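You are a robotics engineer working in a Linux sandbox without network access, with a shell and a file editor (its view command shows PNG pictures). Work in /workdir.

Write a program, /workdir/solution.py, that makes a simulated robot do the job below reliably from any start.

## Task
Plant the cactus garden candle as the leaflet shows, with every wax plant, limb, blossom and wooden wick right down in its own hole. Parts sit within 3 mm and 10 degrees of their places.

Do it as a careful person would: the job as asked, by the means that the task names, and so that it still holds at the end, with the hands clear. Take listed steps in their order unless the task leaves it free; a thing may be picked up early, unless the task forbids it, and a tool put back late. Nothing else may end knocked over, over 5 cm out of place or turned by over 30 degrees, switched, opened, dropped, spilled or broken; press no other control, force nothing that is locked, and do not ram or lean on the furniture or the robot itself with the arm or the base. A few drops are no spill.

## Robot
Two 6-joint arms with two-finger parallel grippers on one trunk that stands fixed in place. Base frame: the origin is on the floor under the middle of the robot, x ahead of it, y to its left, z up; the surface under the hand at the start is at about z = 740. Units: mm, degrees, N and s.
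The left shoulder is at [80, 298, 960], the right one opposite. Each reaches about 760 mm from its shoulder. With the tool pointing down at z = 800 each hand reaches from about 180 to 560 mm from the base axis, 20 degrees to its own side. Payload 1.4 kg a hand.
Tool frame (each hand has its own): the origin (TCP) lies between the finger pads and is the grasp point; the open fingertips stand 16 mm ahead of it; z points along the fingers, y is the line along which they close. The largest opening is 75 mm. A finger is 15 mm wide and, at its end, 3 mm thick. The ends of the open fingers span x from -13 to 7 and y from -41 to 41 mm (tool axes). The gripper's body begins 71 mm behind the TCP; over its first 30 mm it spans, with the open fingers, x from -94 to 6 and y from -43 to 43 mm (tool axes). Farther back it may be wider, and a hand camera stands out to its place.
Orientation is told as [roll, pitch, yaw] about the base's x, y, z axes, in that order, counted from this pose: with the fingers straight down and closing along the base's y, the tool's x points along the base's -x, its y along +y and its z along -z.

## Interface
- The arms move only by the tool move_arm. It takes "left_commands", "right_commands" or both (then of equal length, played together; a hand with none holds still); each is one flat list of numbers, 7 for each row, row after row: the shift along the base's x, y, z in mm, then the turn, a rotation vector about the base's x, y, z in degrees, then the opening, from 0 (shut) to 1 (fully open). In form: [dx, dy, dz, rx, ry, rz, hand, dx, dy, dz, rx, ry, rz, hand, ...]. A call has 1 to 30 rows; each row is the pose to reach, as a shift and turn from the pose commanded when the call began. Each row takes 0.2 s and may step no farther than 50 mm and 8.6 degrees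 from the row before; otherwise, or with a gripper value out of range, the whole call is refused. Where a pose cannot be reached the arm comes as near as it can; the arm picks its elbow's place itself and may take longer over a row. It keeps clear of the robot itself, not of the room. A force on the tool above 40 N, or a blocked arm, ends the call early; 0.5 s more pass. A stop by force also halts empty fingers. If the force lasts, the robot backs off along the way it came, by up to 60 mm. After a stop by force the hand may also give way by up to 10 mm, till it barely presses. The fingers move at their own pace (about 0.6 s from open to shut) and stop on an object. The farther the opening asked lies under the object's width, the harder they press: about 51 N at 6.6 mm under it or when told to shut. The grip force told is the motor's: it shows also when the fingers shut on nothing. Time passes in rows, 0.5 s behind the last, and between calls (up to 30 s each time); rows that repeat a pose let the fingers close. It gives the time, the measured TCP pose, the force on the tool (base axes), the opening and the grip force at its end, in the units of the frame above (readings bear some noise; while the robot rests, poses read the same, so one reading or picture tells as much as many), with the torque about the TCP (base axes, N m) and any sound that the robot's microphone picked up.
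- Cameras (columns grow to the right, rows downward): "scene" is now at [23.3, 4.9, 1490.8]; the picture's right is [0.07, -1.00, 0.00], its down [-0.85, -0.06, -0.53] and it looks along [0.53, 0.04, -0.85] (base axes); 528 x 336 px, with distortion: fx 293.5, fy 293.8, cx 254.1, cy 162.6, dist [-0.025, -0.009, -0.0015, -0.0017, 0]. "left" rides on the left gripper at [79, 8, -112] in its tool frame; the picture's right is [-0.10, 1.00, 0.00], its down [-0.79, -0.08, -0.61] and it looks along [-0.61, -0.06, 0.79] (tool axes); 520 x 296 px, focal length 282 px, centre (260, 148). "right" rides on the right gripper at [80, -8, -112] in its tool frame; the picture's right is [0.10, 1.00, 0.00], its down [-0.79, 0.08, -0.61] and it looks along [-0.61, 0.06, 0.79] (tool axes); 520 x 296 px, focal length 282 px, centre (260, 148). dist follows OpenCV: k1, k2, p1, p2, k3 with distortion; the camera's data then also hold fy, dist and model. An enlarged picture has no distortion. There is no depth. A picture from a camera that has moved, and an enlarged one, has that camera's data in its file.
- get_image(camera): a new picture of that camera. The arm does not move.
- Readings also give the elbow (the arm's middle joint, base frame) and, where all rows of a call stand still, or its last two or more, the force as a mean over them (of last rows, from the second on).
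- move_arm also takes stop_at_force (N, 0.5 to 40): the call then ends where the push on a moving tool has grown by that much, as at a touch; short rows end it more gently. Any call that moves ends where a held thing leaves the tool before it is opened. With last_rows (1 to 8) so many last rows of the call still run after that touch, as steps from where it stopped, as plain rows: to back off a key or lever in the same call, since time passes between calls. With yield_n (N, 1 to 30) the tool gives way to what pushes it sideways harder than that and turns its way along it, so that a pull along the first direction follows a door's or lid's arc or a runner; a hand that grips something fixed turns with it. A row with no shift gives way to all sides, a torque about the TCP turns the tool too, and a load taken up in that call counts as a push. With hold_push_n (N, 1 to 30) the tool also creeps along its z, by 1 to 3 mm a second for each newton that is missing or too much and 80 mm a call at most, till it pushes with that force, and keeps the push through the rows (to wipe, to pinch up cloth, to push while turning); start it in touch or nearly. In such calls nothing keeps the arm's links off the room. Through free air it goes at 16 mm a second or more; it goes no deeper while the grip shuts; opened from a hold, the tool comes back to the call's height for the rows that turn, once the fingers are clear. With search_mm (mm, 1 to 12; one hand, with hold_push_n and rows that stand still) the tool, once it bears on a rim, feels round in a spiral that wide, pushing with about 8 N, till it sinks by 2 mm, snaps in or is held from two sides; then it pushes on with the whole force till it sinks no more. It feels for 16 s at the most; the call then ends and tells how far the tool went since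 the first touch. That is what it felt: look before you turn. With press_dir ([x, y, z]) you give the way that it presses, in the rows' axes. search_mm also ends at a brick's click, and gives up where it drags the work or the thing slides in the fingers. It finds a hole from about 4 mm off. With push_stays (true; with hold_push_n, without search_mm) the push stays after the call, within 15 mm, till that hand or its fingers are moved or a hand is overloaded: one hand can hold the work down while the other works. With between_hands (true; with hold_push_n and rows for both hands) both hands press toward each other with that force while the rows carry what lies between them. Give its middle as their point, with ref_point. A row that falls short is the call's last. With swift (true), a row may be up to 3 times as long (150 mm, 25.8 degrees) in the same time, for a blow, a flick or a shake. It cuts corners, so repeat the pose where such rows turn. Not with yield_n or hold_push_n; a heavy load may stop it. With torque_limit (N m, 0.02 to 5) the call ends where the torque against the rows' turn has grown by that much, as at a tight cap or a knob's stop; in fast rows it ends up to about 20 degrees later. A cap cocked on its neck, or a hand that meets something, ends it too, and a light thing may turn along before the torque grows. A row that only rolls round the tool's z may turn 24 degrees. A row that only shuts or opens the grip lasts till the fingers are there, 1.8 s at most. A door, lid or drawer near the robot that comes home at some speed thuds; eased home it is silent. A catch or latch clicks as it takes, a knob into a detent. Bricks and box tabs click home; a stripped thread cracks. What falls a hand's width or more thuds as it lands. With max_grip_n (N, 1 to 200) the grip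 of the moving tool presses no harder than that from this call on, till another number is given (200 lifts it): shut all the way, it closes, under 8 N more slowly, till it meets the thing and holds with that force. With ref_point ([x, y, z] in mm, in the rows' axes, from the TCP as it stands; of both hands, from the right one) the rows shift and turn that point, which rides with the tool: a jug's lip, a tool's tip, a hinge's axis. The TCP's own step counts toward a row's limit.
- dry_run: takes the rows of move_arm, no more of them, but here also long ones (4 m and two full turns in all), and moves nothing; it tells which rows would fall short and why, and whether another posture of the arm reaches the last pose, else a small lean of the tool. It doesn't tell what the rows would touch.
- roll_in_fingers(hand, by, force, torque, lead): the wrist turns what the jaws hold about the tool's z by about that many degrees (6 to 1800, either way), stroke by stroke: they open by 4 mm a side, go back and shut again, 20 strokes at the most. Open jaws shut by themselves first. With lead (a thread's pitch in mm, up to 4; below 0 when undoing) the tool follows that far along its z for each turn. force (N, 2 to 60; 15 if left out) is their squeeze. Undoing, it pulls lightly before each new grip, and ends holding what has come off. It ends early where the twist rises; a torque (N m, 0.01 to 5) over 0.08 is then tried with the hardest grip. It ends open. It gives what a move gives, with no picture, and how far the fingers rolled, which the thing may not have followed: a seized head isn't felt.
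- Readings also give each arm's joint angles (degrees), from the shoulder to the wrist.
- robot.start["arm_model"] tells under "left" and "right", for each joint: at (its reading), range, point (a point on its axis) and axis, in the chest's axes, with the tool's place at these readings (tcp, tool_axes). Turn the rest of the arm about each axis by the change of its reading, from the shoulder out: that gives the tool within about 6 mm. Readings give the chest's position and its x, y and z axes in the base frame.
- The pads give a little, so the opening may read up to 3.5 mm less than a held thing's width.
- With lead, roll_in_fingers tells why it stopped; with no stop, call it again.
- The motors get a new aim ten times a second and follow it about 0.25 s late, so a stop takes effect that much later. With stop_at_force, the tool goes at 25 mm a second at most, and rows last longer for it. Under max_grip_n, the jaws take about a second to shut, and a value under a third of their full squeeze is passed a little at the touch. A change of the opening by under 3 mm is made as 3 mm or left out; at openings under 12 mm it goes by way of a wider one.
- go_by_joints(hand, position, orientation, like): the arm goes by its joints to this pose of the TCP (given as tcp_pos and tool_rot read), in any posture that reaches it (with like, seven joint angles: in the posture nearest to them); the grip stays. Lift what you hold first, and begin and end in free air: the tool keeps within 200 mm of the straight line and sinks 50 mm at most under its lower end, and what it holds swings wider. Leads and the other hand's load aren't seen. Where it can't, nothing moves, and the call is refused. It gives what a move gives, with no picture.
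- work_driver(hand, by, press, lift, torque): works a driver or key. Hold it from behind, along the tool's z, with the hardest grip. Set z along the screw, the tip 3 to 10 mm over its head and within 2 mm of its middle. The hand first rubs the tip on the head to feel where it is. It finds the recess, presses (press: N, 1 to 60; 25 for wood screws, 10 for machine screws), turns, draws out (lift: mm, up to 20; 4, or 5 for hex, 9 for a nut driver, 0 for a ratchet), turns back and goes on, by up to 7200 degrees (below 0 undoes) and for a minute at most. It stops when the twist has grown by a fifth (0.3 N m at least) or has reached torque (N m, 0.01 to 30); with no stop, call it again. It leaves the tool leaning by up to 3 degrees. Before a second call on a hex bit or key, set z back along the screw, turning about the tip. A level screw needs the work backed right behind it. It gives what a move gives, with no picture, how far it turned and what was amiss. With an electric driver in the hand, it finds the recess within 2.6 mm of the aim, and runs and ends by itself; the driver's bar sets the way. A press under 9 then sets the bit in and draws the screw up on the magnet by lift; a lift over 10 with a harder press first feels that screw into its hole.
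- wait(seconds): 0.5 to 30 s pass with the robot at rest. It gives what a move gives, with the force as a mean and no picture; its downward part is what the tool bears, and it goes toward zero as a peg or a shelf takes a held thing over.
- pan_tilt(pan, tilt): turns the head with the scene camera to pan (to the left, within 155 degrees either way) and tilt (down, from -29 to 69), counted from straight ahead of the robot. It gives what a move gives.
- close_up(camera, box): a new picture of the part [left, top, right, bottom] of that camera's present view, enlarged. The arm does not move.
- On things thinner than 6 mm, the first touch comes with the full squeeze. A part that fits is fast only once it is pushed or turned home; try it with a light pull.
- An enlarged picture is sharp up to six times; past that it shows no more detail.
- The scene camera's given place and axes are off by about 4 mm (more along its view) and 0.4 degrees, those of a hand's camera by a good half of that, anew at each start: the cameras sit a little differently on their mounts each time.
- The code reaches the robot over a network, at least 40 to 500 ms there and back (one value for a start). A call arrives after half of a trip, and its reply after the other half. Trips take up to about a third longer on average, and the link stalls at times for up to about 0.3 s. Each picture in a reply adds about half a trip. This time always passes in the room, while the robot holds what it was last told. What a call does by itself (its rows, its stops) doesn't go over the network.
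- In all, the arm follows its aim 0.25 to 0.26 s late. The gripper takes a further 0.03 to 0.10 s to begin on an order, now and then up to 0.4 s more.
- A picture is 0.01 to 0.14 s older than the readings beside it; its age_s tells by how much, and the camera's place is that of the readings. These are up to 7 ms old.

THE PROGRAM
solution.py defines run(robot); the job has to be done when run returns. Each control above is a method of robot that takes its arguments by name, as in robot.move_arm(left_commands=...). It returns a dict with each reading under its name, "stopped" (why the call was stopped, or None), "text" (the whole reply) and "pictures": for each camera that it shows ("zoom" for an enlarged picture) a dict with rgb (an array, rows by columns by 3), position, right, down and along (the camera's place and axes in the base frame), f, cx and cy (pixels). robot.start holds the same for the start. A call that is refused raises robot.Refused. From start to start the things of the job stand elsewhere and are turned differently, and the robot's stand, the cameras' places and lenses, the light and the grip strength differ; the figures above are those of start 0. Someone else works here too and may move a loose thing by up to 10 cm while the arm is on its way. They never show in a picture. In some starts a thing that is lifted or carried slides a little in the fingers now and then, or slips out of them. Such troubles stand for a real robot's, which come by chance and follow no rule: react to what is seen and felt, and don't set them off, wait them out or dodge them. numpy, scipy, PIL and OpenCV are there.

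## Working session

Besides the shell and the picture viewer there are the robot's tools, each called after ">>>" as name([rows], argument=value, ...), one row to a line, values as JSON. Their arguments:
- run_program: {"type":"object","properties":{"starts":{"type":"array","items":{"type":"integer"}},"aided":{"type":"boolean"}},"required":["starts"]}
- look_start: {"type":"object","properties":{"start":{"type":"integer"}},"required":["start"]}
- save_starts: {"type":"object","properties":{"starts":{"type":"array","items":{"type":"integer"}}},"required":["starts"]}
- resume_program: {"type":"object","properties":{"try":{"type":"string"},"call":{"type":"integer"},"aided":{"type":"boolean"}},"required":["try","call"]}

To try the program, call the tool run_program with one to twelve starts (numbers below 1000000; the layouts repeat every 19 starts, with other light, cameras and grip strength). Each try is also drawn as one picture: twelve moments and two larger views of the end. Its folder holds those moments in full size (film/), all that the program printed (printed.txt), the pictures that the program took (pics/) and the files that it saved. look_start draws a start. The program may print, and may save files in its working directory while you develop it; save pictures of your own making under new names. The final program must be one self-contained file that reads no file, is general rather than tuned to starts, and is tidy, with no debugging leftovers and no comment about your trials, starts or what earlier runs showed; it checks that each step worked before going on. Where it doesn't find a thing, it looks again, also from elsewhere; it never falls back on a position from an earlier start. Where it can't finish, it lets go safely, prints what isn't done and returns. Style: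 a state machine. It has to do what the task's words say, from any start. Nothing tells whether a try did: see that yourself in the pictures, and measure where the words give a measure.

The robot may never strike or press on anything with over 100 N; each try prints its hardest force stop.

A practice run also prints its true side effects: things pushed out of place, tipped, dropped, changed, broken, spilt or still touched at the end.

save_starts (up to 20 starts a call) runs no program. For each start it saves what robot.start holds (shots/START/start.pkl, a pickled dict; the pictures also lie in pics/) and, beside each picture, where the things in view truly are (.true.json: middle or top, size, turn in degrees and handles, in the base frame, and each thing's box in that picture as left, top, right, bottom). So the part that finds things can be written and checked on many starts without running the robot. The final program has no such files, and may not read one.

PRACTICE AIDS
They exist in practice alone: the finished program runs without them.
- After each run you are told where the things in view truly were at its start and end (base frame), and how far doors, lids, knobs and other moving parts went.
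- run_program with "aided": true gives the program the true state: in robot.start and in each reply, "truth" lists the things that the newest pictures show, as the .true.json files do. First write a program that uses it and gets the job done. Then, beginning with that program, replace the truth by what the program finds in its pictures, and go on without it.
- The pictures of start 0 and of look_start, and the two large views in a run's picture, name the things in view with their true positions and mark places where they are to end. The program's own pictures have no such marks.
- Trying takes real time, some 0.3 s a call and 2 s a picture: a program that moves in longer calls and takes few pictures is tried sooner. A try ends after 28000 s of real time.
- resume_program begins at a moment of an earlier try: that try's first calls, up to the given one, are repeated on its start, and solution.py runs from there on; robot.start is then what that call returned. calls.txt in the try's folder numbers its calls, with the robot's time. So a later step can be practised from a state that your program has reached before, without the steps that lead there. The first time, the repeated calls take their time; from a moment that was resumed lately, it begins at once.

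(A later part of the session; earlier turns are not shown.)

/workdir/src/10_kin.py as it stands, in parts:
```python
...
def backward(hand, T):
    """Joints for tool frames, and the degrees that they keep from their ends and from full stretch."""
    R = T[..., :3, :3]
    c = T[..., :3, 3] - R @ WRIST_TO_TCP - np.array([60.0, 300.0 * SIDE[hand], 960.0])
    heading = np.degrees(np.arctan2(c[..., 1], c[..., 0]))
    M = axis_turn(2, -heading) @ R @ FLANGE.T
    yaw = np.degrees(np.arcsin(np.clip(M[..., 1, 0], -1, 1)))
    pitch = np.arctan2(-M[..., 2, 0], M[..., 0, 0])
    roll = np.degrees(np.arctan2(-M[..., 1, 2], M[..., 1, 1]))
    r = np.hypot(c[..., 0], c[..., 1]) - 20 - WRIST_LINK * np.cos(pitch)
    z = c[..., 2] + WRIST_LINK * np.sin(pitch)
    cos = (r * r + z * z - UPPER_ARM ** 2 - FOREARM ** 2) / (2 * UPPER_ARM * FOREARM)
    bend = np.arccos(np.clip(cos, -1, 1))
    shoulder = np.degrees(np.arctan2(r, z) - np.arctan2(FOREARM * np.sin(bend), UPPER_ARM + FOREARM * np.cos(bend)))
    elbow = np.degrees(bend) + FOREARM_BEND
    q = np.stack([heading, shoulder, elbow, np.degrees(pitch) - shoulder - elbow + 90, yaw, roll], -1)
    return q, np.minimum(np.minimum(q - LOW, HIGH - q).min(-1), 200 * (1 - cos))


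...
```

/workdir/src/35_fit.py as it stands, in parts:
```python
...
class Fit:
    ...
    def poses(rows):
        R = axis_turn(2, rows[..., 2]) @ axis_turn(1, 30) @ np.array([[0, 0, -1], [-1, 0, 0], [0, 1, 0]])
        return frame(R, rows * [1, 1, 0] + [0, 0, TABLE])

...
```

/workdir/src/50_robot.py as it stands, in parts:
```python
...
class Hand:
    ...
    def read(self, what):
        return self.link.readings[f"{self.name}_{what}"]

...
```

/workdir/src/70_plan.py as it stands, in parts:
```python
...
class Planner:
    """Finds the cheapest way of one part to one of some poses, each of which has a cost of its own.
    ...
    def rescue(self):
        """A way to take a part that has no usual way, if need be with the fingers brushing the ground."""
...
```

```bash
cd /workdir && cat tmp/p1.py; cat tmp/lib.py | head -60; cat src/60_room.py
```

```text
exec(open('tmp/lib.py').read())
def runof(k): return sorted(glob.glob(f'runs/02[234]_start{k}/state.pkl'))[-1].split('/')[1]
def lean(T): return np.degrees(np.arccos(-T[2,2]))
def simulate(k,only=None):
    room=stateroom(runof(k)); goals=leaflet_goals(); out=[]
    for goal in goals:
        t=time.process_time(); cands=[p for p in room.parts if str(p)==goal.name and all(g.part is not p for g in goals)]; kind=cands[0].kind; P=goal.poses()[0][0]
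        if only and not re.search(only,goal.name): part=cands[0]; part.pose=P; goal.part=part; continue
        ways=[(Planner(room,p,goal.poses(),0).from_rest(),p) for p in cands]
        way,part=min(ways,key=lambda e:e[0].cost); txt='%.1f '%way.cost; cost=way.cost
        for n in range(6):
            if way.hand is None: txt+='FAIL'; cost=99; break
            h=way.hand
            if h.part is None: txt+='%s%.0f/w%.0f'%(h.name[0].upper(),lean(part.pose@way.grasp),way.width)
            if way.target is not None:
                h.part=None; part.pose=way.target; txt+='>%.0f'%lean(part.pose@way.grasp)
                if apart(part.pose,P)[0]<3:
                    if SYMMETRY[part.kind]==2 and apart(part.pose,P)[1]>90: txt+=' flipped'
                    break
                txt+=' seat(%d,%d) '%tuple(part.pose[:2,3]); way=Planner(room,part,goal.poses(),0).from_rest()
            else:
                h.part=None; o=h.other; o.part=part; o.hold=inverse(way.next_grasp); o.width=way.next_width; part.pose=h.frames(way.meeting)[-1]@inverse(way.grasp)
                txt+=' PASS w%.0f'%o.width; way=Planner(room,part,goal.poses(),0).from_hand(o,way.next_grasp)
        for h in room.hands: h.part=None
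        part.pose=P; goal.part=part
        if cost>LIMIT: out.append(f"{goal.name.split(' ',1)[1] if 'ros' not in goal.name and 'bloss' not in goal.name else goal.name.split()[0]}: {txt} [{time.process_time()-t:.0f}s]")
    print(k,int(room.link.base[0,3]),'; '.join(out),flush=True)
LIMIT=8
if __name__=='__main__':
    for k in sys.argv[2:]: simulate(int(k),sys.argv[1])
    import resource; print('mem',resource.getrusage(0).ru_maxrss/1000)
import pickle,time,sys,glob,re
sys.path.insert(0,'/workdir')
for f in sorted(glob.glob('/workdir/src/[0-9]*.py')): exec(compile(open(f).read(),f,'exec'))
from mont import mont,scatter
np.set_printoptions(precision=2,suppress=True,linewidth=190)
def asview(d):
    v=View.__new__(View); v.cast=0j; v.__dict__.update(d); return v
def loadlog(run):
    L=pickle.load(open(f'/workdir/runs/{run}/log.pkl','rb'))
    for l in L:
        if isinstance(l,dict) and l.get('v'): l['v']=asview(l['v'])
    return L
def rectify(v,F,xr,yr,s=8,grid=5):
    """picture of the plane z=0 of frame F; x right, y up"""
    xs=np.arange(xr[0],xr[1],1/s); ys=np.arange(yr[1],yr[0],-1/s)
    X=np.stack([*np.meshgrid(xs,ys),np.zeros((len(ys),len(xs)))],-1)
    uv=v.project(apply(F,X.reshape(-1,3))).reshape(len(ys),len(xs),2).astype(np.float32)-0.5
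    im=cv2.remap(np.ascontiguousarray(v.rgb[...,::-1]),uv,None,cv2.INTER_CUBIC)
    im=(255*(im/255.)**0.7).astype(np.uint8); o=im.copy()
    for x in range(int(np.ceil(xr[0]/grid))*grid,int(xr[1]),grid):
        c=int((x-xr[0])*s); cv2.line(o,(c,0),(c,len(ys)),(255,0,0),1); cv2.putText(im,str(x),(c+1,10),0,0.35,(0,0,200),1); cv2.putText(o,str(x),(c+1,10),0,0.35,(0,0,200),1)
    for y in range(int(np.ceil(yr[0]/grid))*grid,int(yr[1]),grid):
        r=int((yr[1]-y)*s); cv2.line(o,(0,r),(len(xs),r),(255,0,0),1); cv2.putText(im,str(y),(0,r-1),0,0.35,(0,0,200),1); cv2.putText(o,str(y),(0,r-1),0,0.35,(0,0,200),1)
    return cv2.addWeighted(im,0.7,o,0.3,0)
def draw(v,bodies,col=(0,255,255),im=None,gamma=0.7):
    if im is None: im=np.ascontiguousarray((255*(v.rgb[...,::-1]/255.)**gamma).astype(np.uint8))
    for s,T in bodies:
        uv=v.project(apply(T,s.corners))-0.5
        cv2.polylines(im,[cv2.convexHull((np.clip(uv,-3000,3000)*16).astype(np.int32))],True,col,1,cv2.LINE_AA,4)
    return im
KIND={'large barrel cactus':('large barrel','green'),'small barrel cactus':('small barrel','teal'),'tall cactus trunk':('trunk','green'),'large cactus pad':('large pad','lime'),'small cactus pad':('small pad','lime'),'wooden wick':('wick','brown'),'cactus arm':('arm','green'),
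 'purple rosette':('leafy rosette','purple'),'white rosette':('pale rosette','white'),'green rosette':('plump rosette','green'),'blue rosette':('plump rosette','blue'),'red rosette':('rose','red'),'pink blossom':('blossom','pink'),'yellow blossom':('blossom','yellow'),'orange blossom':('blossom','orange')}
def tint(v,sight,im):
    im=im.copy(); 
    for m,c in ((sight.inside,(255,0,255)),):
        e=m&~morph(m,cv2.MORPH_ERODE,1); im[e]=c
    u=~sight.inside&~sight.outside; im[u]=(im[u]*0.6+np.array([100,0,0])).astype(np.uint8)
    return im
ROBOT_SOLIDS=[s for h in SIDE for s in LINKS+[b for b,_ in gripper(h,np.eye(4),0)]]
_load=loadlog
def loadlog(run):
    L=_load(run)
    for l in L:
        if isinstance(l,dict) and l.get('v') and hasattr(l['v'],'robot_poses'): l['v'].robot=list(zip(ROBOT_SOLIDS,l['v'].robot_poses))
    return L
def crop(im,v,X,r,n=300):
    c=v.project(X); s=v.scale(X); k=n/2/(r*s)
    im=cv2.warpAffine(im,np.array([[k,0,n/2-k*c[0]],[0,k,n/2-k*c[1]]]),(n,n),flags=cv2.INTER_LINEAR)
    return np.ascontiguousarray(im[::-1,::-1]) if v.size[0]==520 else im
def fakeroom(L):
    r=Room.__new__(Room); r.parts=[Part(*e) for e in KIT]; r.hands=[]; r.leaflet=[(LEAFLET[0],L[0]['leaflet'])]; r.wary=False; r.terrains={}
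    r.link=type('L',(),{})(); r.link.base=L[0]['base']; return r
def groups(L):
    G={}
    for l in L:
        if l['tag']=='part': G.setdefault(tuple(l['X']),[]).append(l)
    return list(G.values())

class FakeRobot:
    class Refused(Exception): pass


# ----------------------------------------------------------------- the room
KIT = [("large barrel", "green"), ("trunk", "green"), ("large pad", "lime"), ("small barrel", "teal"),
       ("wick", "brown"), ("wick", "brown"), ("leafy rosette", "purple"), ("plump rosette", "green"),
       ("rose", "red"), ("plump rosette", "blue"), ("pale rosette", "white"), ("blossom", "pink"),
       ("blossom", "yellow"), ("blossom", "orange"), ("arm", "green"), ("arm", "green"),
       ("small pad", "lime"), ("small pad", "lime")]
PARKING = {name: np.array([25.0 * side, -45, 120, 70, 0, 0]) for name, side in SIDE.items()}
PEDESTAL = [block((-300, 158), (-480, 480), (0, 895)), block((-300, 80), (-90, 90), (0, 1600))]
LOOSE_HEIGHT = block((-280, 260), (-WALLS, WALLS), (TABLE, 850))


class Part:
    def __init__(self, kind, colour):
        self.kind, self.colour = kind, colour
        self.pose, self.merit, self.views, self.doubtful = None, 0.0, [], False

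    def __str__(self):
        return f"{self.colour} {self.kind}"

    def body(self):
        return [(solid, self.pose) for solid in SOLIDS[self.kind]]

    def points(self):
        return apply(self.pose, PART_CLOUDS[self.kind].points)

    def middle(self):
        return apply(self.pose, MIDDLES[self.kind])


class Room:
    """The robot, the parts, and the ways to see where they are."""

    def __init__(self, robot):
        self.link = Link(robot)
        self.head = Head(self.link)
        self.hands = left, right = [Hand(self.link, name) for name in SIDE]
        left.other, right.other = right, left
        self.parts = [Part(*entry) for entry in KIT]
        self.leaflet, self.sockets, self.wary, self.terrains = [], [], True, {}

    def lying(self):
        """The parts that have a known place and are in no hand."""
        return [part for part in self.parts if part.pose is not None and all(hand.part is not part for hand in self.hands)]

    def robot(self):
        return [piece for hand in self.hands for piece in hand.body()]

    def terrain(self, without=None):
        """All that is in the way. While the robot is wary, parts may stand anywhere."""
        parts = [part for part in self.lying() if part is not without]
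        body = self.leaflet + [(solid, self.link.base) for solid in PEDESTAL] + [(LOOSE_HEIGHT, np.eye(4))] * self.wary
        key = (len(body), *(part.pose.tobytes() for part in parts))
        if key not in self.terrains:
            heights = raise_ground(GROUND, [piece for part in parts for piece in part.body()])
            self.terrains = dict(list(self.terrains.items())[-1:]) | {key: Terrain(heights, body)}
        return self.terrains[key]

    def go(self, hand, q):
        """Moves an arm clear of all else; the other arm makes way if it has to."""
        for makes_way in (not hand.aloof(q[None])[0], True):
            if makes_way and not hand.other.part:
                hand.other.reach(PARKING[hand.other.name], self.terrain())
            if hand.reach(q, self.terrain()):
                return
        raise Trouble(f"the {hand.name} arm has no clear way")

    def park(self):
        for hand in sorted(self.hands, key=lambda hand: -hand.tool()[2, 3]):
            self.go(hand, PARKING[hand.name])
            hand.grip(FULL_OPENING)

    def find_board(self):
        """Finds the board and the leaflet with the scene camera."""
        for pan, tilt, zoom in ((0, 52, 2.6), (0, 52, 2.0), (4, 48, 2.3), (-4, 56, 3.0)):
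            self.link.base = np.eye(4)
            self.head.turn(pan, tilt)
            view = self.head.look(np.array([560, -20, WAX]), zoom)
            spots = view.ground(dark_spots(view.rgb, 11)[:, :2], WAX)
            count, board = lay_holes(MARKS[:len(TROUGH_HOLES)], ((5, 10), (0, 2), (6, 9)), spots)
            if count < 7:
                continue
            self.link.base = inverse(board)
            views = [self.head.look(np.array([-50, y, STAND_TOP]), 4, learn=True) for y in (0, -260, 260)]
            self.head.wide.cast = colour_cast(views)
            leaflet = find_leaflet(self.head.look(np.array([200, 0, 860]), 2.2))
            if leaflet is not None:
                self.leaflet = [(solid, leaflet) for solid in LEAFLET]
                return
        raise Trouble("the trough and its leaflet are not in sight")

    def calibrate(self, hand):
        """Shows the holes to a hand's camera from postures that differ as much as can be."""
        side, terrain = SIDE[hand.name], self.terrain()
        q, cameras = map(np.concatenate, zip(*(hand.lookouts(np.array([-30, side * y, WAX]), (230, 300))
                                               for y in (0, 120, 240))))
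        marks = hand.marks_in_view(cameras)
        good = np.flatnonzero((marks > 6) & (hand.frames(q)[-1][:, 2, 3] > 885))
        good = good[hand.room(q[good], terrain, least=5) == TIERS]
        q, cameras, marks = q[good], cameras[good], marks[good]
        steepest = (marks - 25 * cameras[:, 2, 2] - np.abs(q[:, 4:]).sum(1) / 10).argmax()
        chosen, fingers = [steepest], []
        for _ in range(9):
            chosen.append((cdist(q * [2, 1, 1, 1, 1, 0.6], q[chosen] * [2, 1, 1, 1, 1, 0.6]).min(1) + marks).argmax())
        while chosen:
            if not hand.reach(q[chosen.pop(0)], terrain):
                continue
            chosen.sort(key=lambda k: np.abs(q[k] - hand.aim).max())
            hand.look()
            if len(fingers) < 4:
                fingers.append(hand.zoom(hand.tool()[:3, 3], 32))
                if len(fingers) == 4:
                    hand.find_fingers(fingers)
        if len(hand.calibration.sightings) < 6:
            raise Trouble(f"the {hand.name} camera does not find the holes")
        hand.cast = colour_cast([sighting[1] for sighting in hand.calibration.sightings])

    def visible(self, points, eye, body, without=None):
        return 1 - hidden(points, eye, self.terrain(without).heights, body + self.leaflet).mean()

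    def face(self, hand, points, eyes, slope, part):
        """Brings a free hand's camera to where it sees the points well, and otherwise than other eyes do."""
        X = points.mean(0)
        q, cameras = hand.lookouts(X, (210, 270, 350, 470))
        q, cameras = np.vstack([hand.aim, q]), np.concatenate([[hand.cameras(hand.aim)], cameras])
        ways, distances = unit(cameras[:, :3, 3] - X), np.linalg.norm(cameras[:, :3, 3] - X, axis=1)
        slopes = np.degrees(np.arcsin(ways[:, 2])).clip(1)
        worth = (0.25 * np.minimum(hand.marks_in_view(cameras), 4) - (np.log(slopes / slope) / 0.33) ** 2
                 - distances / 170 - np.linalg.norm((q - hand.aim) * LEVERS, axis=1) / 700)
        for eye in eyes:
            worth -= 4 * (ways @ unit(eye - X)) ** 4
        worth[0] += 0.7 if in_sight(cameras[0], X, 0.72) and distances[0] > 190 else -100
        other, found = hand.other.body() + (part.body()[1:] if part else []), []
        for batch in np.array_split(np.argsort(-worth)[:1500], 15):
            for k in batch[(hand.room(q[batch], self.terrain(), least=5) >= 3) & hand.aloof(q[batch])][:25]:
                own = gripper(hand.name, cameras[k] @ inverse(hand.mount), hand.opening)[:6]
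                found.append((worth[k] - 7 * (1 - self.visible(points, cameras[k, :3, 3], own + other, part)), k))
            if found and max(found)[0] > worth[batch].min(initial=np.inf):
                break
        for _, k in sorted(found, reverse=True)[:4]:
            if hand.reach(q[k], self.terrain()):
                break

    def observe(self, points, part=None, movers=(), slope=42, focus=None, before=()):
        """Enlarged views of some points from the cameras that see them.

        The movers first find new sides from which they see the points, or at least a focus among them.
        """
        points = points[::1 + len(points) // 40]
        X = points.mean(0)
        radius = np.linalg.norm(points - X, axis=1).max() + 16
        eyes = [hand.cameras(hand.aim)[:3, 3] for hand in self.hands if hand not in movers] + [view.eye for view in before]
        for hand in sorted(movers, key=lambda hand: -SIDE[hand.name] * X[1]):
            self.face(hand, points if focus is None else focus, eyes, slope, part)
            eyes.append(hand.cameras(hand.aim)[:3, 3])
        views = []
        for hand in movers if before else self.hands:
            if hand.wide is None and in_sight(hand.cameras(hand.aim), X, 0.95):
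                hand.look()
            if (hand.wide and hand.wide.shows(X, 10)
                    and self.visible(points, hand.wide.eye, hand.in_view() + hand.other.body(), part) > 0.25):
                views.append(hand.zoom(X, radius))
        if all(view.hand for view in before) and self.visible(points, self.head.wide.eye, self.robot(), part) > 0.4:
            views.append(self.head.look(X, 6))
        for view in views:
            view.robot = self.robot()
        return views

    def sight(self, view, colour, X, part=None, leeway=0.15):
        """What a view tells of a part near X, apart from the robot and the other things."""
        inside, outside = segment(view, colour, view.scale(X), leeway)
        dark = view.rgb.max(2) < min(0.5 * np.percentile(view.rgb.max(2), 97), 110)
        robot = silhouette(view, view.robot, 2) | silhouette(view, view.robot, 9) & dark
        leaflet = silhouette(view, self.leaflet, 3)
        others = [other for other in self.parts if other is not part and other.pose is not None]

        def covers(test, grow):
            return silhouette(view, [piece for other in others if test(other) for piece in other.body()], grow)

        def behind(other):
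            return np.linalg.norm(other.middle() - view.eye) > np.linalg.norm(X - view.eye) + 8

        like, ahead = covers(lambda other: alike(colour, other.colour), 1.8), covers(lambda other: other.colour == "white", 1.8)
        if self.leaflet and (apply(inverse(self.leaflet[0][1]), np.array([X, view.eye]))[:, 2] * [-1, 1] > 0).all():
            ahead |= leaflet
        if part and part.kind in BALLS:
            inside = morph(inside, cv2.MORPH_CLOSE, 2 * view.scale(X))
        plain, outside = inside & ~like, outside & ~inside
        if colour == "white":
            plain &= ~robot
        elif part and part.pose is not None:
            off, twins = off_colour(view.chroma, colour) - view.nearest, covers(lambda other: other.colour == colour, 1.8)
            plain |= morph(inside & (off <= 0), cv2.MORPH_OPEN, 0.7 * view.scale(X)) & ~twins
            foreign = morph(off > np.where(like, 0.07, 0.3), cv2.MORPH_CLOSE, 0.7 * view.scale(X)) & (view.rgb.max(2) > 28)
            outside |= foreign & covers(behind, 1) & ~covers(lambda other: not behind(other), 2) & ~twins & ~plain
        return Sight(view, plain & ~ahead, outside & ~robot & ~ahead, leaflet | morph(like, cv2.MORPH_DILATE, 2))

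    def refit(self, part, views, shift, turn, reach=5, about=None, pegs=False):
        """Fits a part near its known pose, and mends the places of the views and their hands by what the fit shows.

        The part may lie three times as far off as `shift` and `turn` tell, if that suits the views much better.
        """
        sights = [self.sight(view, part.colour, part.middle(), part) for view in views]
        faint = [part.colour == "white" and abs(unit(view.eye - part.middle()) @ part.pose[:3, 2]) < 0.4
                 and view.hand and view.hand.part is not part for view in views]
        for k, view in enumerate(views):
            if faint[k] and not all(faint):
                sights[k] = Sight(view, *np.zeros((2, *view.size[::-1]), bool))
            sights[k].peg = find_peg(view, part.kind, part.pose) if pegs else None
        if part.colour == "white" and all(sight.peg is None for sight in sights):
            turn = turn / 2
        near, far = (fit_part(part.kind, sights, part.pose, share * shift, share * turn, reach, about) for share in (1, 3))
        fit = far if far.merit > near.merit + 0.04 else near
        if fit.agree < 0.04 + 2.5 * fit.clash + 0.5 * fit.spill:
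            return False
        for view, miss, slack in zip(views, fit.shifts, fit.slacks):
            view.mend(miss, slack)
        part.pose = fit.pose
        for hand in self.hands:
            if hand.part is part:
                hand.hold = inverse(hand.tool()) @ fit.pose
        return True

    def sits(self, part, seat):
        """Whether a part is seen to sit in a seat. If not, its place is in doubt."""
        for movers in ([], self.hands):
            part.pose = seat
            seen = self.refit(part, self.observe(part.points(), part, movers, 30), np.array([0.4, 0.4, 2]), 2, 4, frame(p=seat[:3, 3]))
            part.pose, part.doubtful = seat, not (seen and same_place(part.kind, part.pose, seat, 2.5, 8))
            if not part.doubtful:
                break
        return not part.doubtful

    def missing(self, colour=None):
        return [part for part in self.parts if part.pose is None and colour in (None, part.colour)]

    def tiles(self, places, zoom):
        views, robot = [self.head.look(np.array([x, y, STAND_TOP]), zoom) for x, y in places], self.robot()
        for view in views:
            view.robot = robot
        return views

    def sweep(self, slope):
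        """Wide views of the whole table from the hands' cameras."""
        views = []
        for y in (420, 220, 20, -20, -220, -420):
            hand = self.hands[y < 0]
            for x in (-160, 110):
                self.face(hand, np.array([x, y, WAX + 5]) + 30 * CROSS * [1, 1, 0], [], slope, None)
                hand.look()
                hand.wide.robot = self.robot()
                views.append(hand.wide)
            if y in (20, -420):
                self.go(hand, PARKING[hand.name])
        return views

    def patches(self, view, colour):
        """Areas, places and radii of the patches of a colour on the table that no known thing accounts for."""
        scale = view.scale(view.ground(view.size / 2, STAND_TOP))
        known = [piece for part in self.parts if part.pose is not None for piece in part.body()]
        mask = segment(view, colour, scale, 0)[0] & ~silhouette(view, self.leaflet + view.robot + known, 3)
        mask = morph(mask, cv2.MORPH_OPEN, (8 if colour == "white" else 1.5) * scale)
        _, _, stats, centres = cv2.connectedComponentsWithStats(mask.astype(np.uint8))
        high, low = (view.ground(centres[1:], z + 12) for z in (WAX, BOARD))
        X = np.where(ground_at(high)[:, None] >= WAX, high, low)
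        sizes = stats[1:] / view.scale(X)[:, None]
        areas, radii = sizes[:, 4] / view.scale(X), sizes[:, 2:4].max(1) / 2
        good = (areas > 30) & (radii < 110) & (np.abs(X[:, :2] - [-10, 0]) < [265, WALLS - 10]).all(1)
        return list(zip(areas[good], X[good], radii[good].clip(18)))

    def search(self, part, views, X, radius):
        """The best fit of a part within a radius of X, or None."""
        sights, near = [self.sight(view, part.colour, X, part) for view in views], turned((-radius, radius), (radius, radius))
        blobs = [sight.inside & silhouette(sight.view, [(near, frame(p=X))]) & ~silhouette(sight.view, self.leaflet, 3)
                 for sight in sights]
        areas = np.array([blob.sum() / view.scale(X) ** 2 for blob, view in zip(blobs, views)])
        starts = [pose for k in np.argsort(-areas)[:2] if areas[k] > 0.02 * SIZES[part.kind] ** 2
                  for pose in guesses(part.kind, sights[k], blobs[k], X[2] - 30, 3 if SYMMETRY[part.kind] > 1 else 6)]
        seats = np.array([*SEATS[part.kind], *(seat for name, seat in self.sockets if name == str(part))])
        return search_part(part.kind, sights, starts, seats) if starts else None

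    def identify(self, colour, X, radius, least=0.42):
        """Looks closely at a patch of colour and takes it for the missing part that suits it best, if one does."""
        views, parts = [], {str(part): part for part in self.missing() if alike(part.colour, colour)}.values()
        for slope in (42, 65):
            views += self.observe(X + radius * CROSS * [1, 1, 0.4], None, self.hands, slope, before=views)
            fits = [(part, self.search(part, views, X, radius + 6)) for part in parts] if views else []
            fits = [(part, fit) for part, fit in fits if fit and fit.merit > (least if part.colour == colour else 0.7)]
            part, fit = max(fits, key=lambda entry: (entry[1].merit - 0.15) * SIZES[entry[0].kind], default=(None, None))
            if len(views) > 1 and (fit.merit > 0.7 if fit else len(views) > 2):
                break
        if fit:
            part.pose, part.merit, part.views, part.doubtful = fit.pose, fit.merit, views, False
        return bool(fit)

    def pursue(self, colour, views, least):
        """Follows up the patches of a colour in some views until no part of that colour is missing."""
        vain = []
        while self.missing(colour) and len(vain) < 4:
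            leads = [patch for view in views for patch in self.patches(view, colour)]
            leads = [lead[1:] for lead in sorted(leads, key=lambda lead: -lead[0])]
            if colour == "brown":
                leads = [(apply(seat, 10 * UP), 20) for seat in SEATS["wick"][2:] if self.vacant(seat[:3, 3])] + leads
            leads = [(X, radius) for X, radius in leads if all(np.linalg.norm(X - seen) > 20 for seen in vain)]
            if not leads:
                return
            if not self.identify(colour, *leads[0], least):
                vain.append(leads[0][0])

    def survey(self):
        """Finds the parts whose places are not known: with the scene camera first, then with the hands' cameras."""
        for part in [part for part in self.lying() if part.doubtful]:
            X, part.pose, self.wary = part.middle(), None, True
            self.identify(part.colour, X, SIZES[part.kind] / 2)
        sought = self.missing()
        for slope, least in ((None, 0.42), (75, 0.35), (45, 0.22)):
            if self.missing():
                self.park()
                self.wary = True
                views = self.sweep(slope) if slope else self.tiles([(x, y) for x in (-150, 110) for y in (465, 155, -155, -465)], 3.6)
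                for colour in ("green", "teal", "lime", "purple", "red", "blue", "pink", "yellow", "orange", "white", "brown"):
                    self.pursue(colour, views, least)
        self.wary = False
        for part in sorted(sought, key=lambda part: -part.merit):
            if part.pose is not None and part.merit < 0.75:
                fit = self.search(part, part.views, part.middle(), SIZES[part.kind] / 2)
                if fit and fit.merit > part.merit:
                    part.pose, part.merit = fit.pose, fit.merit
            part.views = []
        self.link.free = np.array([self.vacant(mark) for mark in MARKS])

    def vacant(self, hole):
        return all(np.linalg.norm(part.pose[:3, 3] - hole) > 6 for part in self.lying())

    def fits(self, part, seat):
        """Whether a part can be lowered into a seat without meeting another."""
        points = PART_CLOUDS[part.kind].points
        X = apply(shifted(seat, 3 * UP), points[points[:, 2] >= 0])
        return self.terrain(part).room(X[None], np.array(0))[0] > 0

    def follow_board(self, views):
        """Takes in that the board has been pushed, if the scene camera shows the holes of the stands elsewhere."""
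        spots = np.vstack([view.ground(dark_spots(view.rgb, 11)[:, :2], STAND_TOP - CHAMFER) for view in views])
        pairs = np.argwhere(ROUND_STANDS[:, 1, None] > ROUND_STANDS[:, 1] + 300)
        count, board = lay_holes(ROUND_STANDS, pairs, spots[cdist(spots, ROUND_STANDS).min(1) < 33])
        if count < 4.5 or np.linalg.norm(apply(board, ROUND_STANDS) - ROUND_STANDS, axis=1).max() < 4:
            return False
        back = inverse(board)
        self.link.base, self.leaflet, self.terrains = back @ self.link.base, [(solid, back @ T) for solid, T in self.leaflet], {}
        for calibration in (camera.calibration for camera in (self.head, *self.hands)):
            calibration.sightings = [(reading, view, apply(back, X), seen) for reading, view, X, seen in calibration.sightings]
        for part in self.lying():
            part.doubtful |= ground_at(part.middle()) < WAX
        return True

    def audit(self):
        """Forgets the places of the parts that the scene camera shows to be elsewhere."""
        views = self.tiles([(-60, y) for y in (340, 0, -340)], 2.8)
        for view in [] if self.follow_board(views) else views:
            for part in self.lying():
                if part.colour not in ("white", "brown") and view.shows(part.middle(), 25):
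                    core = morph(silhouette(view, part.body()), cv2.MORPH_ERODE, 2)
                    sight = self.sight(view, part.colour, part.middle(), part)
                    if (core & sight.outside).sum() > 0.45 * core.sum() and not hidden(part.middle()[None], view.eye)[0]:
                        part.pose = None
```

```bash
cd /workdir && cp -r src tmp/src_ctx11 && export OMP_NUM_THREADS=1 && (time python3 tmp/p1.py . 1 3 6 10 11 14 > tmp/p200.txt 2>&1) 2>&1 | grep real & sleep 8; cd /workdir; export OMP_NUM_THREADS=1; sed -i 's/200 \* (1 - cos)/110 * (1 - cos)/' src/10_kin.py; python3 tmp/p1.py . 1 3 6 10 11 14 > tmp/p110.txt 2>&1; wait; cat tmp/p200.txt tmp/p110.txt | cut -c1-700
```

```text
real	1m5.780s
1 -612 large pad: 10.6 R31/w14 PASS w14 PASS w48>38 [3s]; small pad: 18.5 R46/w24 PASS w10 PASS w24>61 [7s]; yellow: 13.6 R0/w22>0 seat(-150,-200) L60/w22>60 [1s]
3 -619 large barrel: 10.1 L54/w50 PASS w50>60 [2s]; trunk: inf FAIL [0s]; large pad: 10.7 R38/w14 PASS w14 PASS w48>38 [3s]; small barrel: inf FAIL [0s]; small pad: 10.7 L0/w10>0 seat(-55,275) L61/w24>61 [1s]
6 -620 large pad: 10.8 R38/w14 PASS w14 PASS w48>45 [2s]; blue: 9.3 L24/w31>22 seat(-150,275) L30/w31>30 [0s]; pink: 11.2 L1/w22 PASS w22>75 [1s]
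10 -607 trunk: inf FAIL [0s]; large pad: 10.7 R31/w14 PASS w14 PASS w48>38 [2s]; small pad: 10.5 L1/w10>0 seat(-55,275) L61/w24>61 [1s]; orange: 13.5 R0/w22>0 seat(-150,-200) L60/w22>60 [1s]
11 -611 large pad: 10.6 R45/w14 PASS w14 PASS w48>38 [2s]; small pad: 11.6 L1/w10>0 seat(-55,275) L61/w24>61 [5s]
14 -608 large pad: 10.7 R45/w14 PASS w14 PASS w48>38 [2s]; small pad: 10.5 L0/w10>0 seat(-55,275) L61/w24>61 [1s]
mem 360.636
1 -612 large pad: 10.6 R31/w14 PASS w14 PASS w48>38 [3s]; small pad: 18.5 R46/w24 PASS w10 PASS w24>61 [7s]; yellow: 13.6 R0/w22>0 seat(-150,-200) L60/w22>60 [1s]
3 -619 large barrel: 15.0 L54/w50 PASS w50>60 [2s]; trunk: inf FAIL [0s]; large pad: 10.7 R38/w14 PASS w14 PASS w48>45 [2s]; small barrel: inf FAIL [0s]; small pad: 12.2 L0/w10>0 seat(-55,275) L61/w24>61 [4s]
6 -620 trunk: 8.1 L13/w53 PASS w25>67 [0s]; large pad: 10.8 R38/w14 PASS w14 PASS w48>53 [2s]; blue: 9.3 L24/w31>22 seat(-150,275) L30/w31>30 [0s]; pink: 11.2 L8/w22 PASS w22>75 [1s]
10 -607 trunk: inf FAIL [0s]; large pad: 10.7 R31/w14 PASS w14 PASS w48>38 [2s]; small pad: 10.5 L1/w10>0 seat(-55,275) L61/w24>61 [1s]; orange: 13.4 R0/w22>0 seat(-150,-200) L60/w22>60 [1s]
11 -611 large pad: 10.6 R38/w14 PASS w14 PASS w48>38 [2s]; small pad: 14.6 L1/w10>0 seat(-55,275) L61/w24>61 [4s]
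14 -608 large pad: 10.6 R30/w14 PASS w14 PASS w48>38 [2s]; small pad: 10.5 L0/w10>0 seat(-55,275) L61/w24>61 [1s]
mem 364.092
```

```bash
cd /workdir && export OMP_NUM_THREADS=1 && python3 - <<'E'
s=open('tmp/p1.py').read()
s=s.replace("way,part=min(ways,key=lambda e:e[0].cost); txt='%.1f '%way.cost; cost=way.cost",
"""way,part=min(ways,key=lambda e:e[0].cost); txt=''
        if way.hand is None:
            txt='RESCUE '; way,part=min([(Planner(room,p,goal.poses(),0).rescue(),p) for p in cands],key=lambda e:e[0].cost)
        txt+='%.1f '%way.cost; cost=way.cost""")
open('tmp/p1.py','w').write(s)
E
(python3 tmp/p1.py . 0 2 3 4 5 7 8 9 10 > tmp/pa.txt 2>&1 & python3 tmp/p1.py . 12 13 15 16 17 18 > tmp/pb.txt 2>&1; wait); cat tmp/pa.txt tmp/pb.txt | cut -c1-700
```

```text
0 -554 
/workdir/tmp/p1.py:3: RuntimeWarning: invalid value encountered in arccos
  def lean(T): return np.degrees(np.arccos(-T[2,2]))
2 -498 orange: 9.4 R1/w22 PASS w22>67 [3s]
3 -619 large barrel: 15.0 L54/w50 PASS w50>60 [2s]; trunk: RESCUE 13.6 L39/w25 PASS w25>67 [4s]; large pad: 10.7 R38/w14 PASS w14 PASS w48>45 [2s]; small barrel: RESCUE 30.8 L66/w37 PASS w37>42 [4s]; small pad: 12.2 L0/w10>0 seat(-55,275) L61/w24>61 [5s]
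4 -521 trunk: 9.1 L32/w25>60 seat(40,275) L38/w25>38 [1s]
5 -564 large pad: 14.1 L61/w14 PASS w14>52 [0s]; pink: 9.5 L8/w22 PASS w22>67 [1s]
7 -513 purple: 12.4 R26/w31 PASS w31 PASS w31>53 [4s]; arm: 8.4 R7/w17 PASS w17>60 [3s]
8 -566 large pad: 10.4 R23/w14 PASS w14 PASS w48>30 [2s]; green: 14.0 L29/w31 PASS w31 PASS w31>22 [4s]
9 -512 
10 -607 trunk: RESCUE 12.9 L52/w17 PASS w25>53 [2s]; large pad: 10.7 R31/w14 PASS w14 PASS w48>38 [2s]; small pad: 10.5 L1/w10>0 seat(-55,275) L61/w24>61 [1s]; orange: 13.4 R0/w22>0 seat(-150,-200) L60/w22>60 [1s]
mem 360.78
/workdir/tmp/p1.py:3: RuntimeWarning: invalid value encountered in arccos
  def lean(T): return np.degrees(np.arccos(-T[2,2]))
12 -511 small pad: 8.4 L8/w10>8 seat(-55,275) R45/w10>45 [2s]
13 -562 trunk: 11.1 L53/w53 PASS w25>60 [1s]; large pad: 10.5 R23/w14 PASS w14 PASS w48>30 [3s]
15 -563 large barrel: RESCUE 14.9 L44/w50>50 seat(-150,200) R38/w50>38 [4s]; large pad: 10.6 R31/w14 PASS w14 PASS w48>22 [2s]; small pad: 14.3 L0/w10>0 seat(-55,200) R54/w24>54 [5s]
16 -570 large pad: 10.4 R46/w14 PASS w14 PASS w48>67 [3s]; small pad: 14.1 R61/w24>61 [1s]
17 -509 pink: 9.3 L16/w22 PASS w22>45 [3s]
18 -564 large pad: 10.3 R38/w14 PASS w14 PASS w48>45 [3s]
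mem 356.78
```

```bash
cd /workdir && cat build.sh tmp/e.py && cat src/dev3.py | head -60 && sh build.sh src/dev3.py src/dev4.py tmp/e.py && python3 -c "import ast;ast.parse(open('solution.py').read())" && wc solution.py
```

```text
cd /workdir; cat src/[0-9]*.py "$@" > solution.py
def STOP(job,name): return job.troubles>14


import pickle, os, time
np.set_printoptions(precision=2,suppress=True,linewidth=190)
START=int(os.getcwd().split('start')[-1]) if 'start' in os.getcwd() else -1
CENTRES=[(563,80),(613,-70),(513,80),(613,-20),(513,-70),(563,80),(613,80),(513,30),(563,-20),(513,-20),(613,-20),(613,-20),(513,-120),(563,-20),(613,-20),(563,-120),(563,30),(513,-70),(563,-20)]
C0=np.array([*CENTRES[START%19],0.])
LOG=[]
def pack(v):
    d={k:x for k,x in v.__dict__.items() if k not in('chroma','robot','nearest','plain')}
    if hasattr(v,'robot'): d['robot_poses']=np.array([p for s,p in v.robot])
    return d
def keep(tag,v,**k): LOG.append(dict(tag=tag,v=pack(v) if v is not None else None,**k)); return v
def save(): pickle.dump(LOG,open('log.pkl','wb'))
def tool(p,az=0,lean=0,roll=0): return frame(tool_turn(az,lean,roll),p)
def setup(robot):
    room=Room(robot); t=time.process_time()
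    for h in room.hands: h.travel([PARKING[h.name]])
    room.find_board()
    for h in room.hands:
        m=h.mount.copy(); room.calibrate(h); room.go(h,PARKING[h.name])
        pass
    return room
KIND={'large barrel cactus':('large barrel','green'),'small barrel cactus':('small barrel','teal'),'tall cactus trunk':('trunk','green'),'large cactus pad':('large pad','lime'),'small cactus pad':('small pad','lime'),'wooden wick':('wick','brown'),'cactus arm':('arm','green'),
 'purple rosette':('leafy rosette','purple'),'white rosette':('pale rosette','white'),'green rosette':('plump rosette','green'),'blue rosette':('plump rosette','blue'),'red rosette':('rose','red'),'pink blossom':('blossom','pink'),'yellow blossom':('blossom','yellow'),'orange blossom':('blossom','orange')}
import glob
def start_truth():
    truth=pickle.load(open(glob.glob(f'/workdir/runs/00[89]_start{START%19}/log.pkl')[0],'rb'))[-1]['truth']
    return [t for t in truth if t['name']!='wooden wick']+[dict(name='wooden wick',centre=C0+(-150,y,769),size=[12,2,34],tilt=0,yaw=-90,foot_top_z=[752,786]) for y in (-275,-350)]
def box_centre(p):
    c=np.vstack([s.corners for s in SOLIDS[p.kind]]); return apply(p.pose,(c.min(0)+c.max(0))/2)
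def compare(room,truth,loud=False):
    for t in truth:
        if t['name'] not in KIND: continue
        P=[p for p in room.parts if (p.kind,p.colour)==KIND[t['name']] and p.pose is not None]
        X=np.array(t['centre'])-C0
        if not P: print('MISSING',t['name'],X); continue
        p=min(P,key=lambda p:np.linalg.norm(box_centre(p)-X)); d=box_centre(p)-X; tilt=np.degrees(np.arccos(np.clip(p.pose[2,2],-1,1)))
        if loud or np.abs(d).max()>2 or abs(tilt-t['tilt'])>5 or p.merit<0.55: print(t['name'],X,'d',d,'tilt',t['tilt'],'%.0f merit %.2f'%(tilt,p.merit))
def state(room):
    return dict(leaflet=room.leaflet[0][1],base=room.link.base,head=(room.head.calibration.errors,room.head.wide.given),parts=[(p.pose,p.merit) for p in room.parts],
        hands={h.name:dict(e=h.calibration.errors,doubt=h.calibration.doubt,mount=h.mount,given=h.given_mount,aim=h.aim) for h in room.hands})
REFUSED=[]
def accepts(self,rows):
    R=rows[::-(len(rows) // 30 + 1)][:30][::-1]
    try: text=self.link.call("dry_run", **self.commands(R))['text']
    except self.link.robot.Refused as e: text='fall short REFUSED '+str(e)
    if 'fall short' in text:
        REFUSED.append((self.name,self.aim,np.array(R),text)); pickle.dump(REFUSED,open('refused.pkl','wb'))
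    return 'fall short' not in text
Hand.accepts=accepts
  2699  17029 143422 solution.py
```

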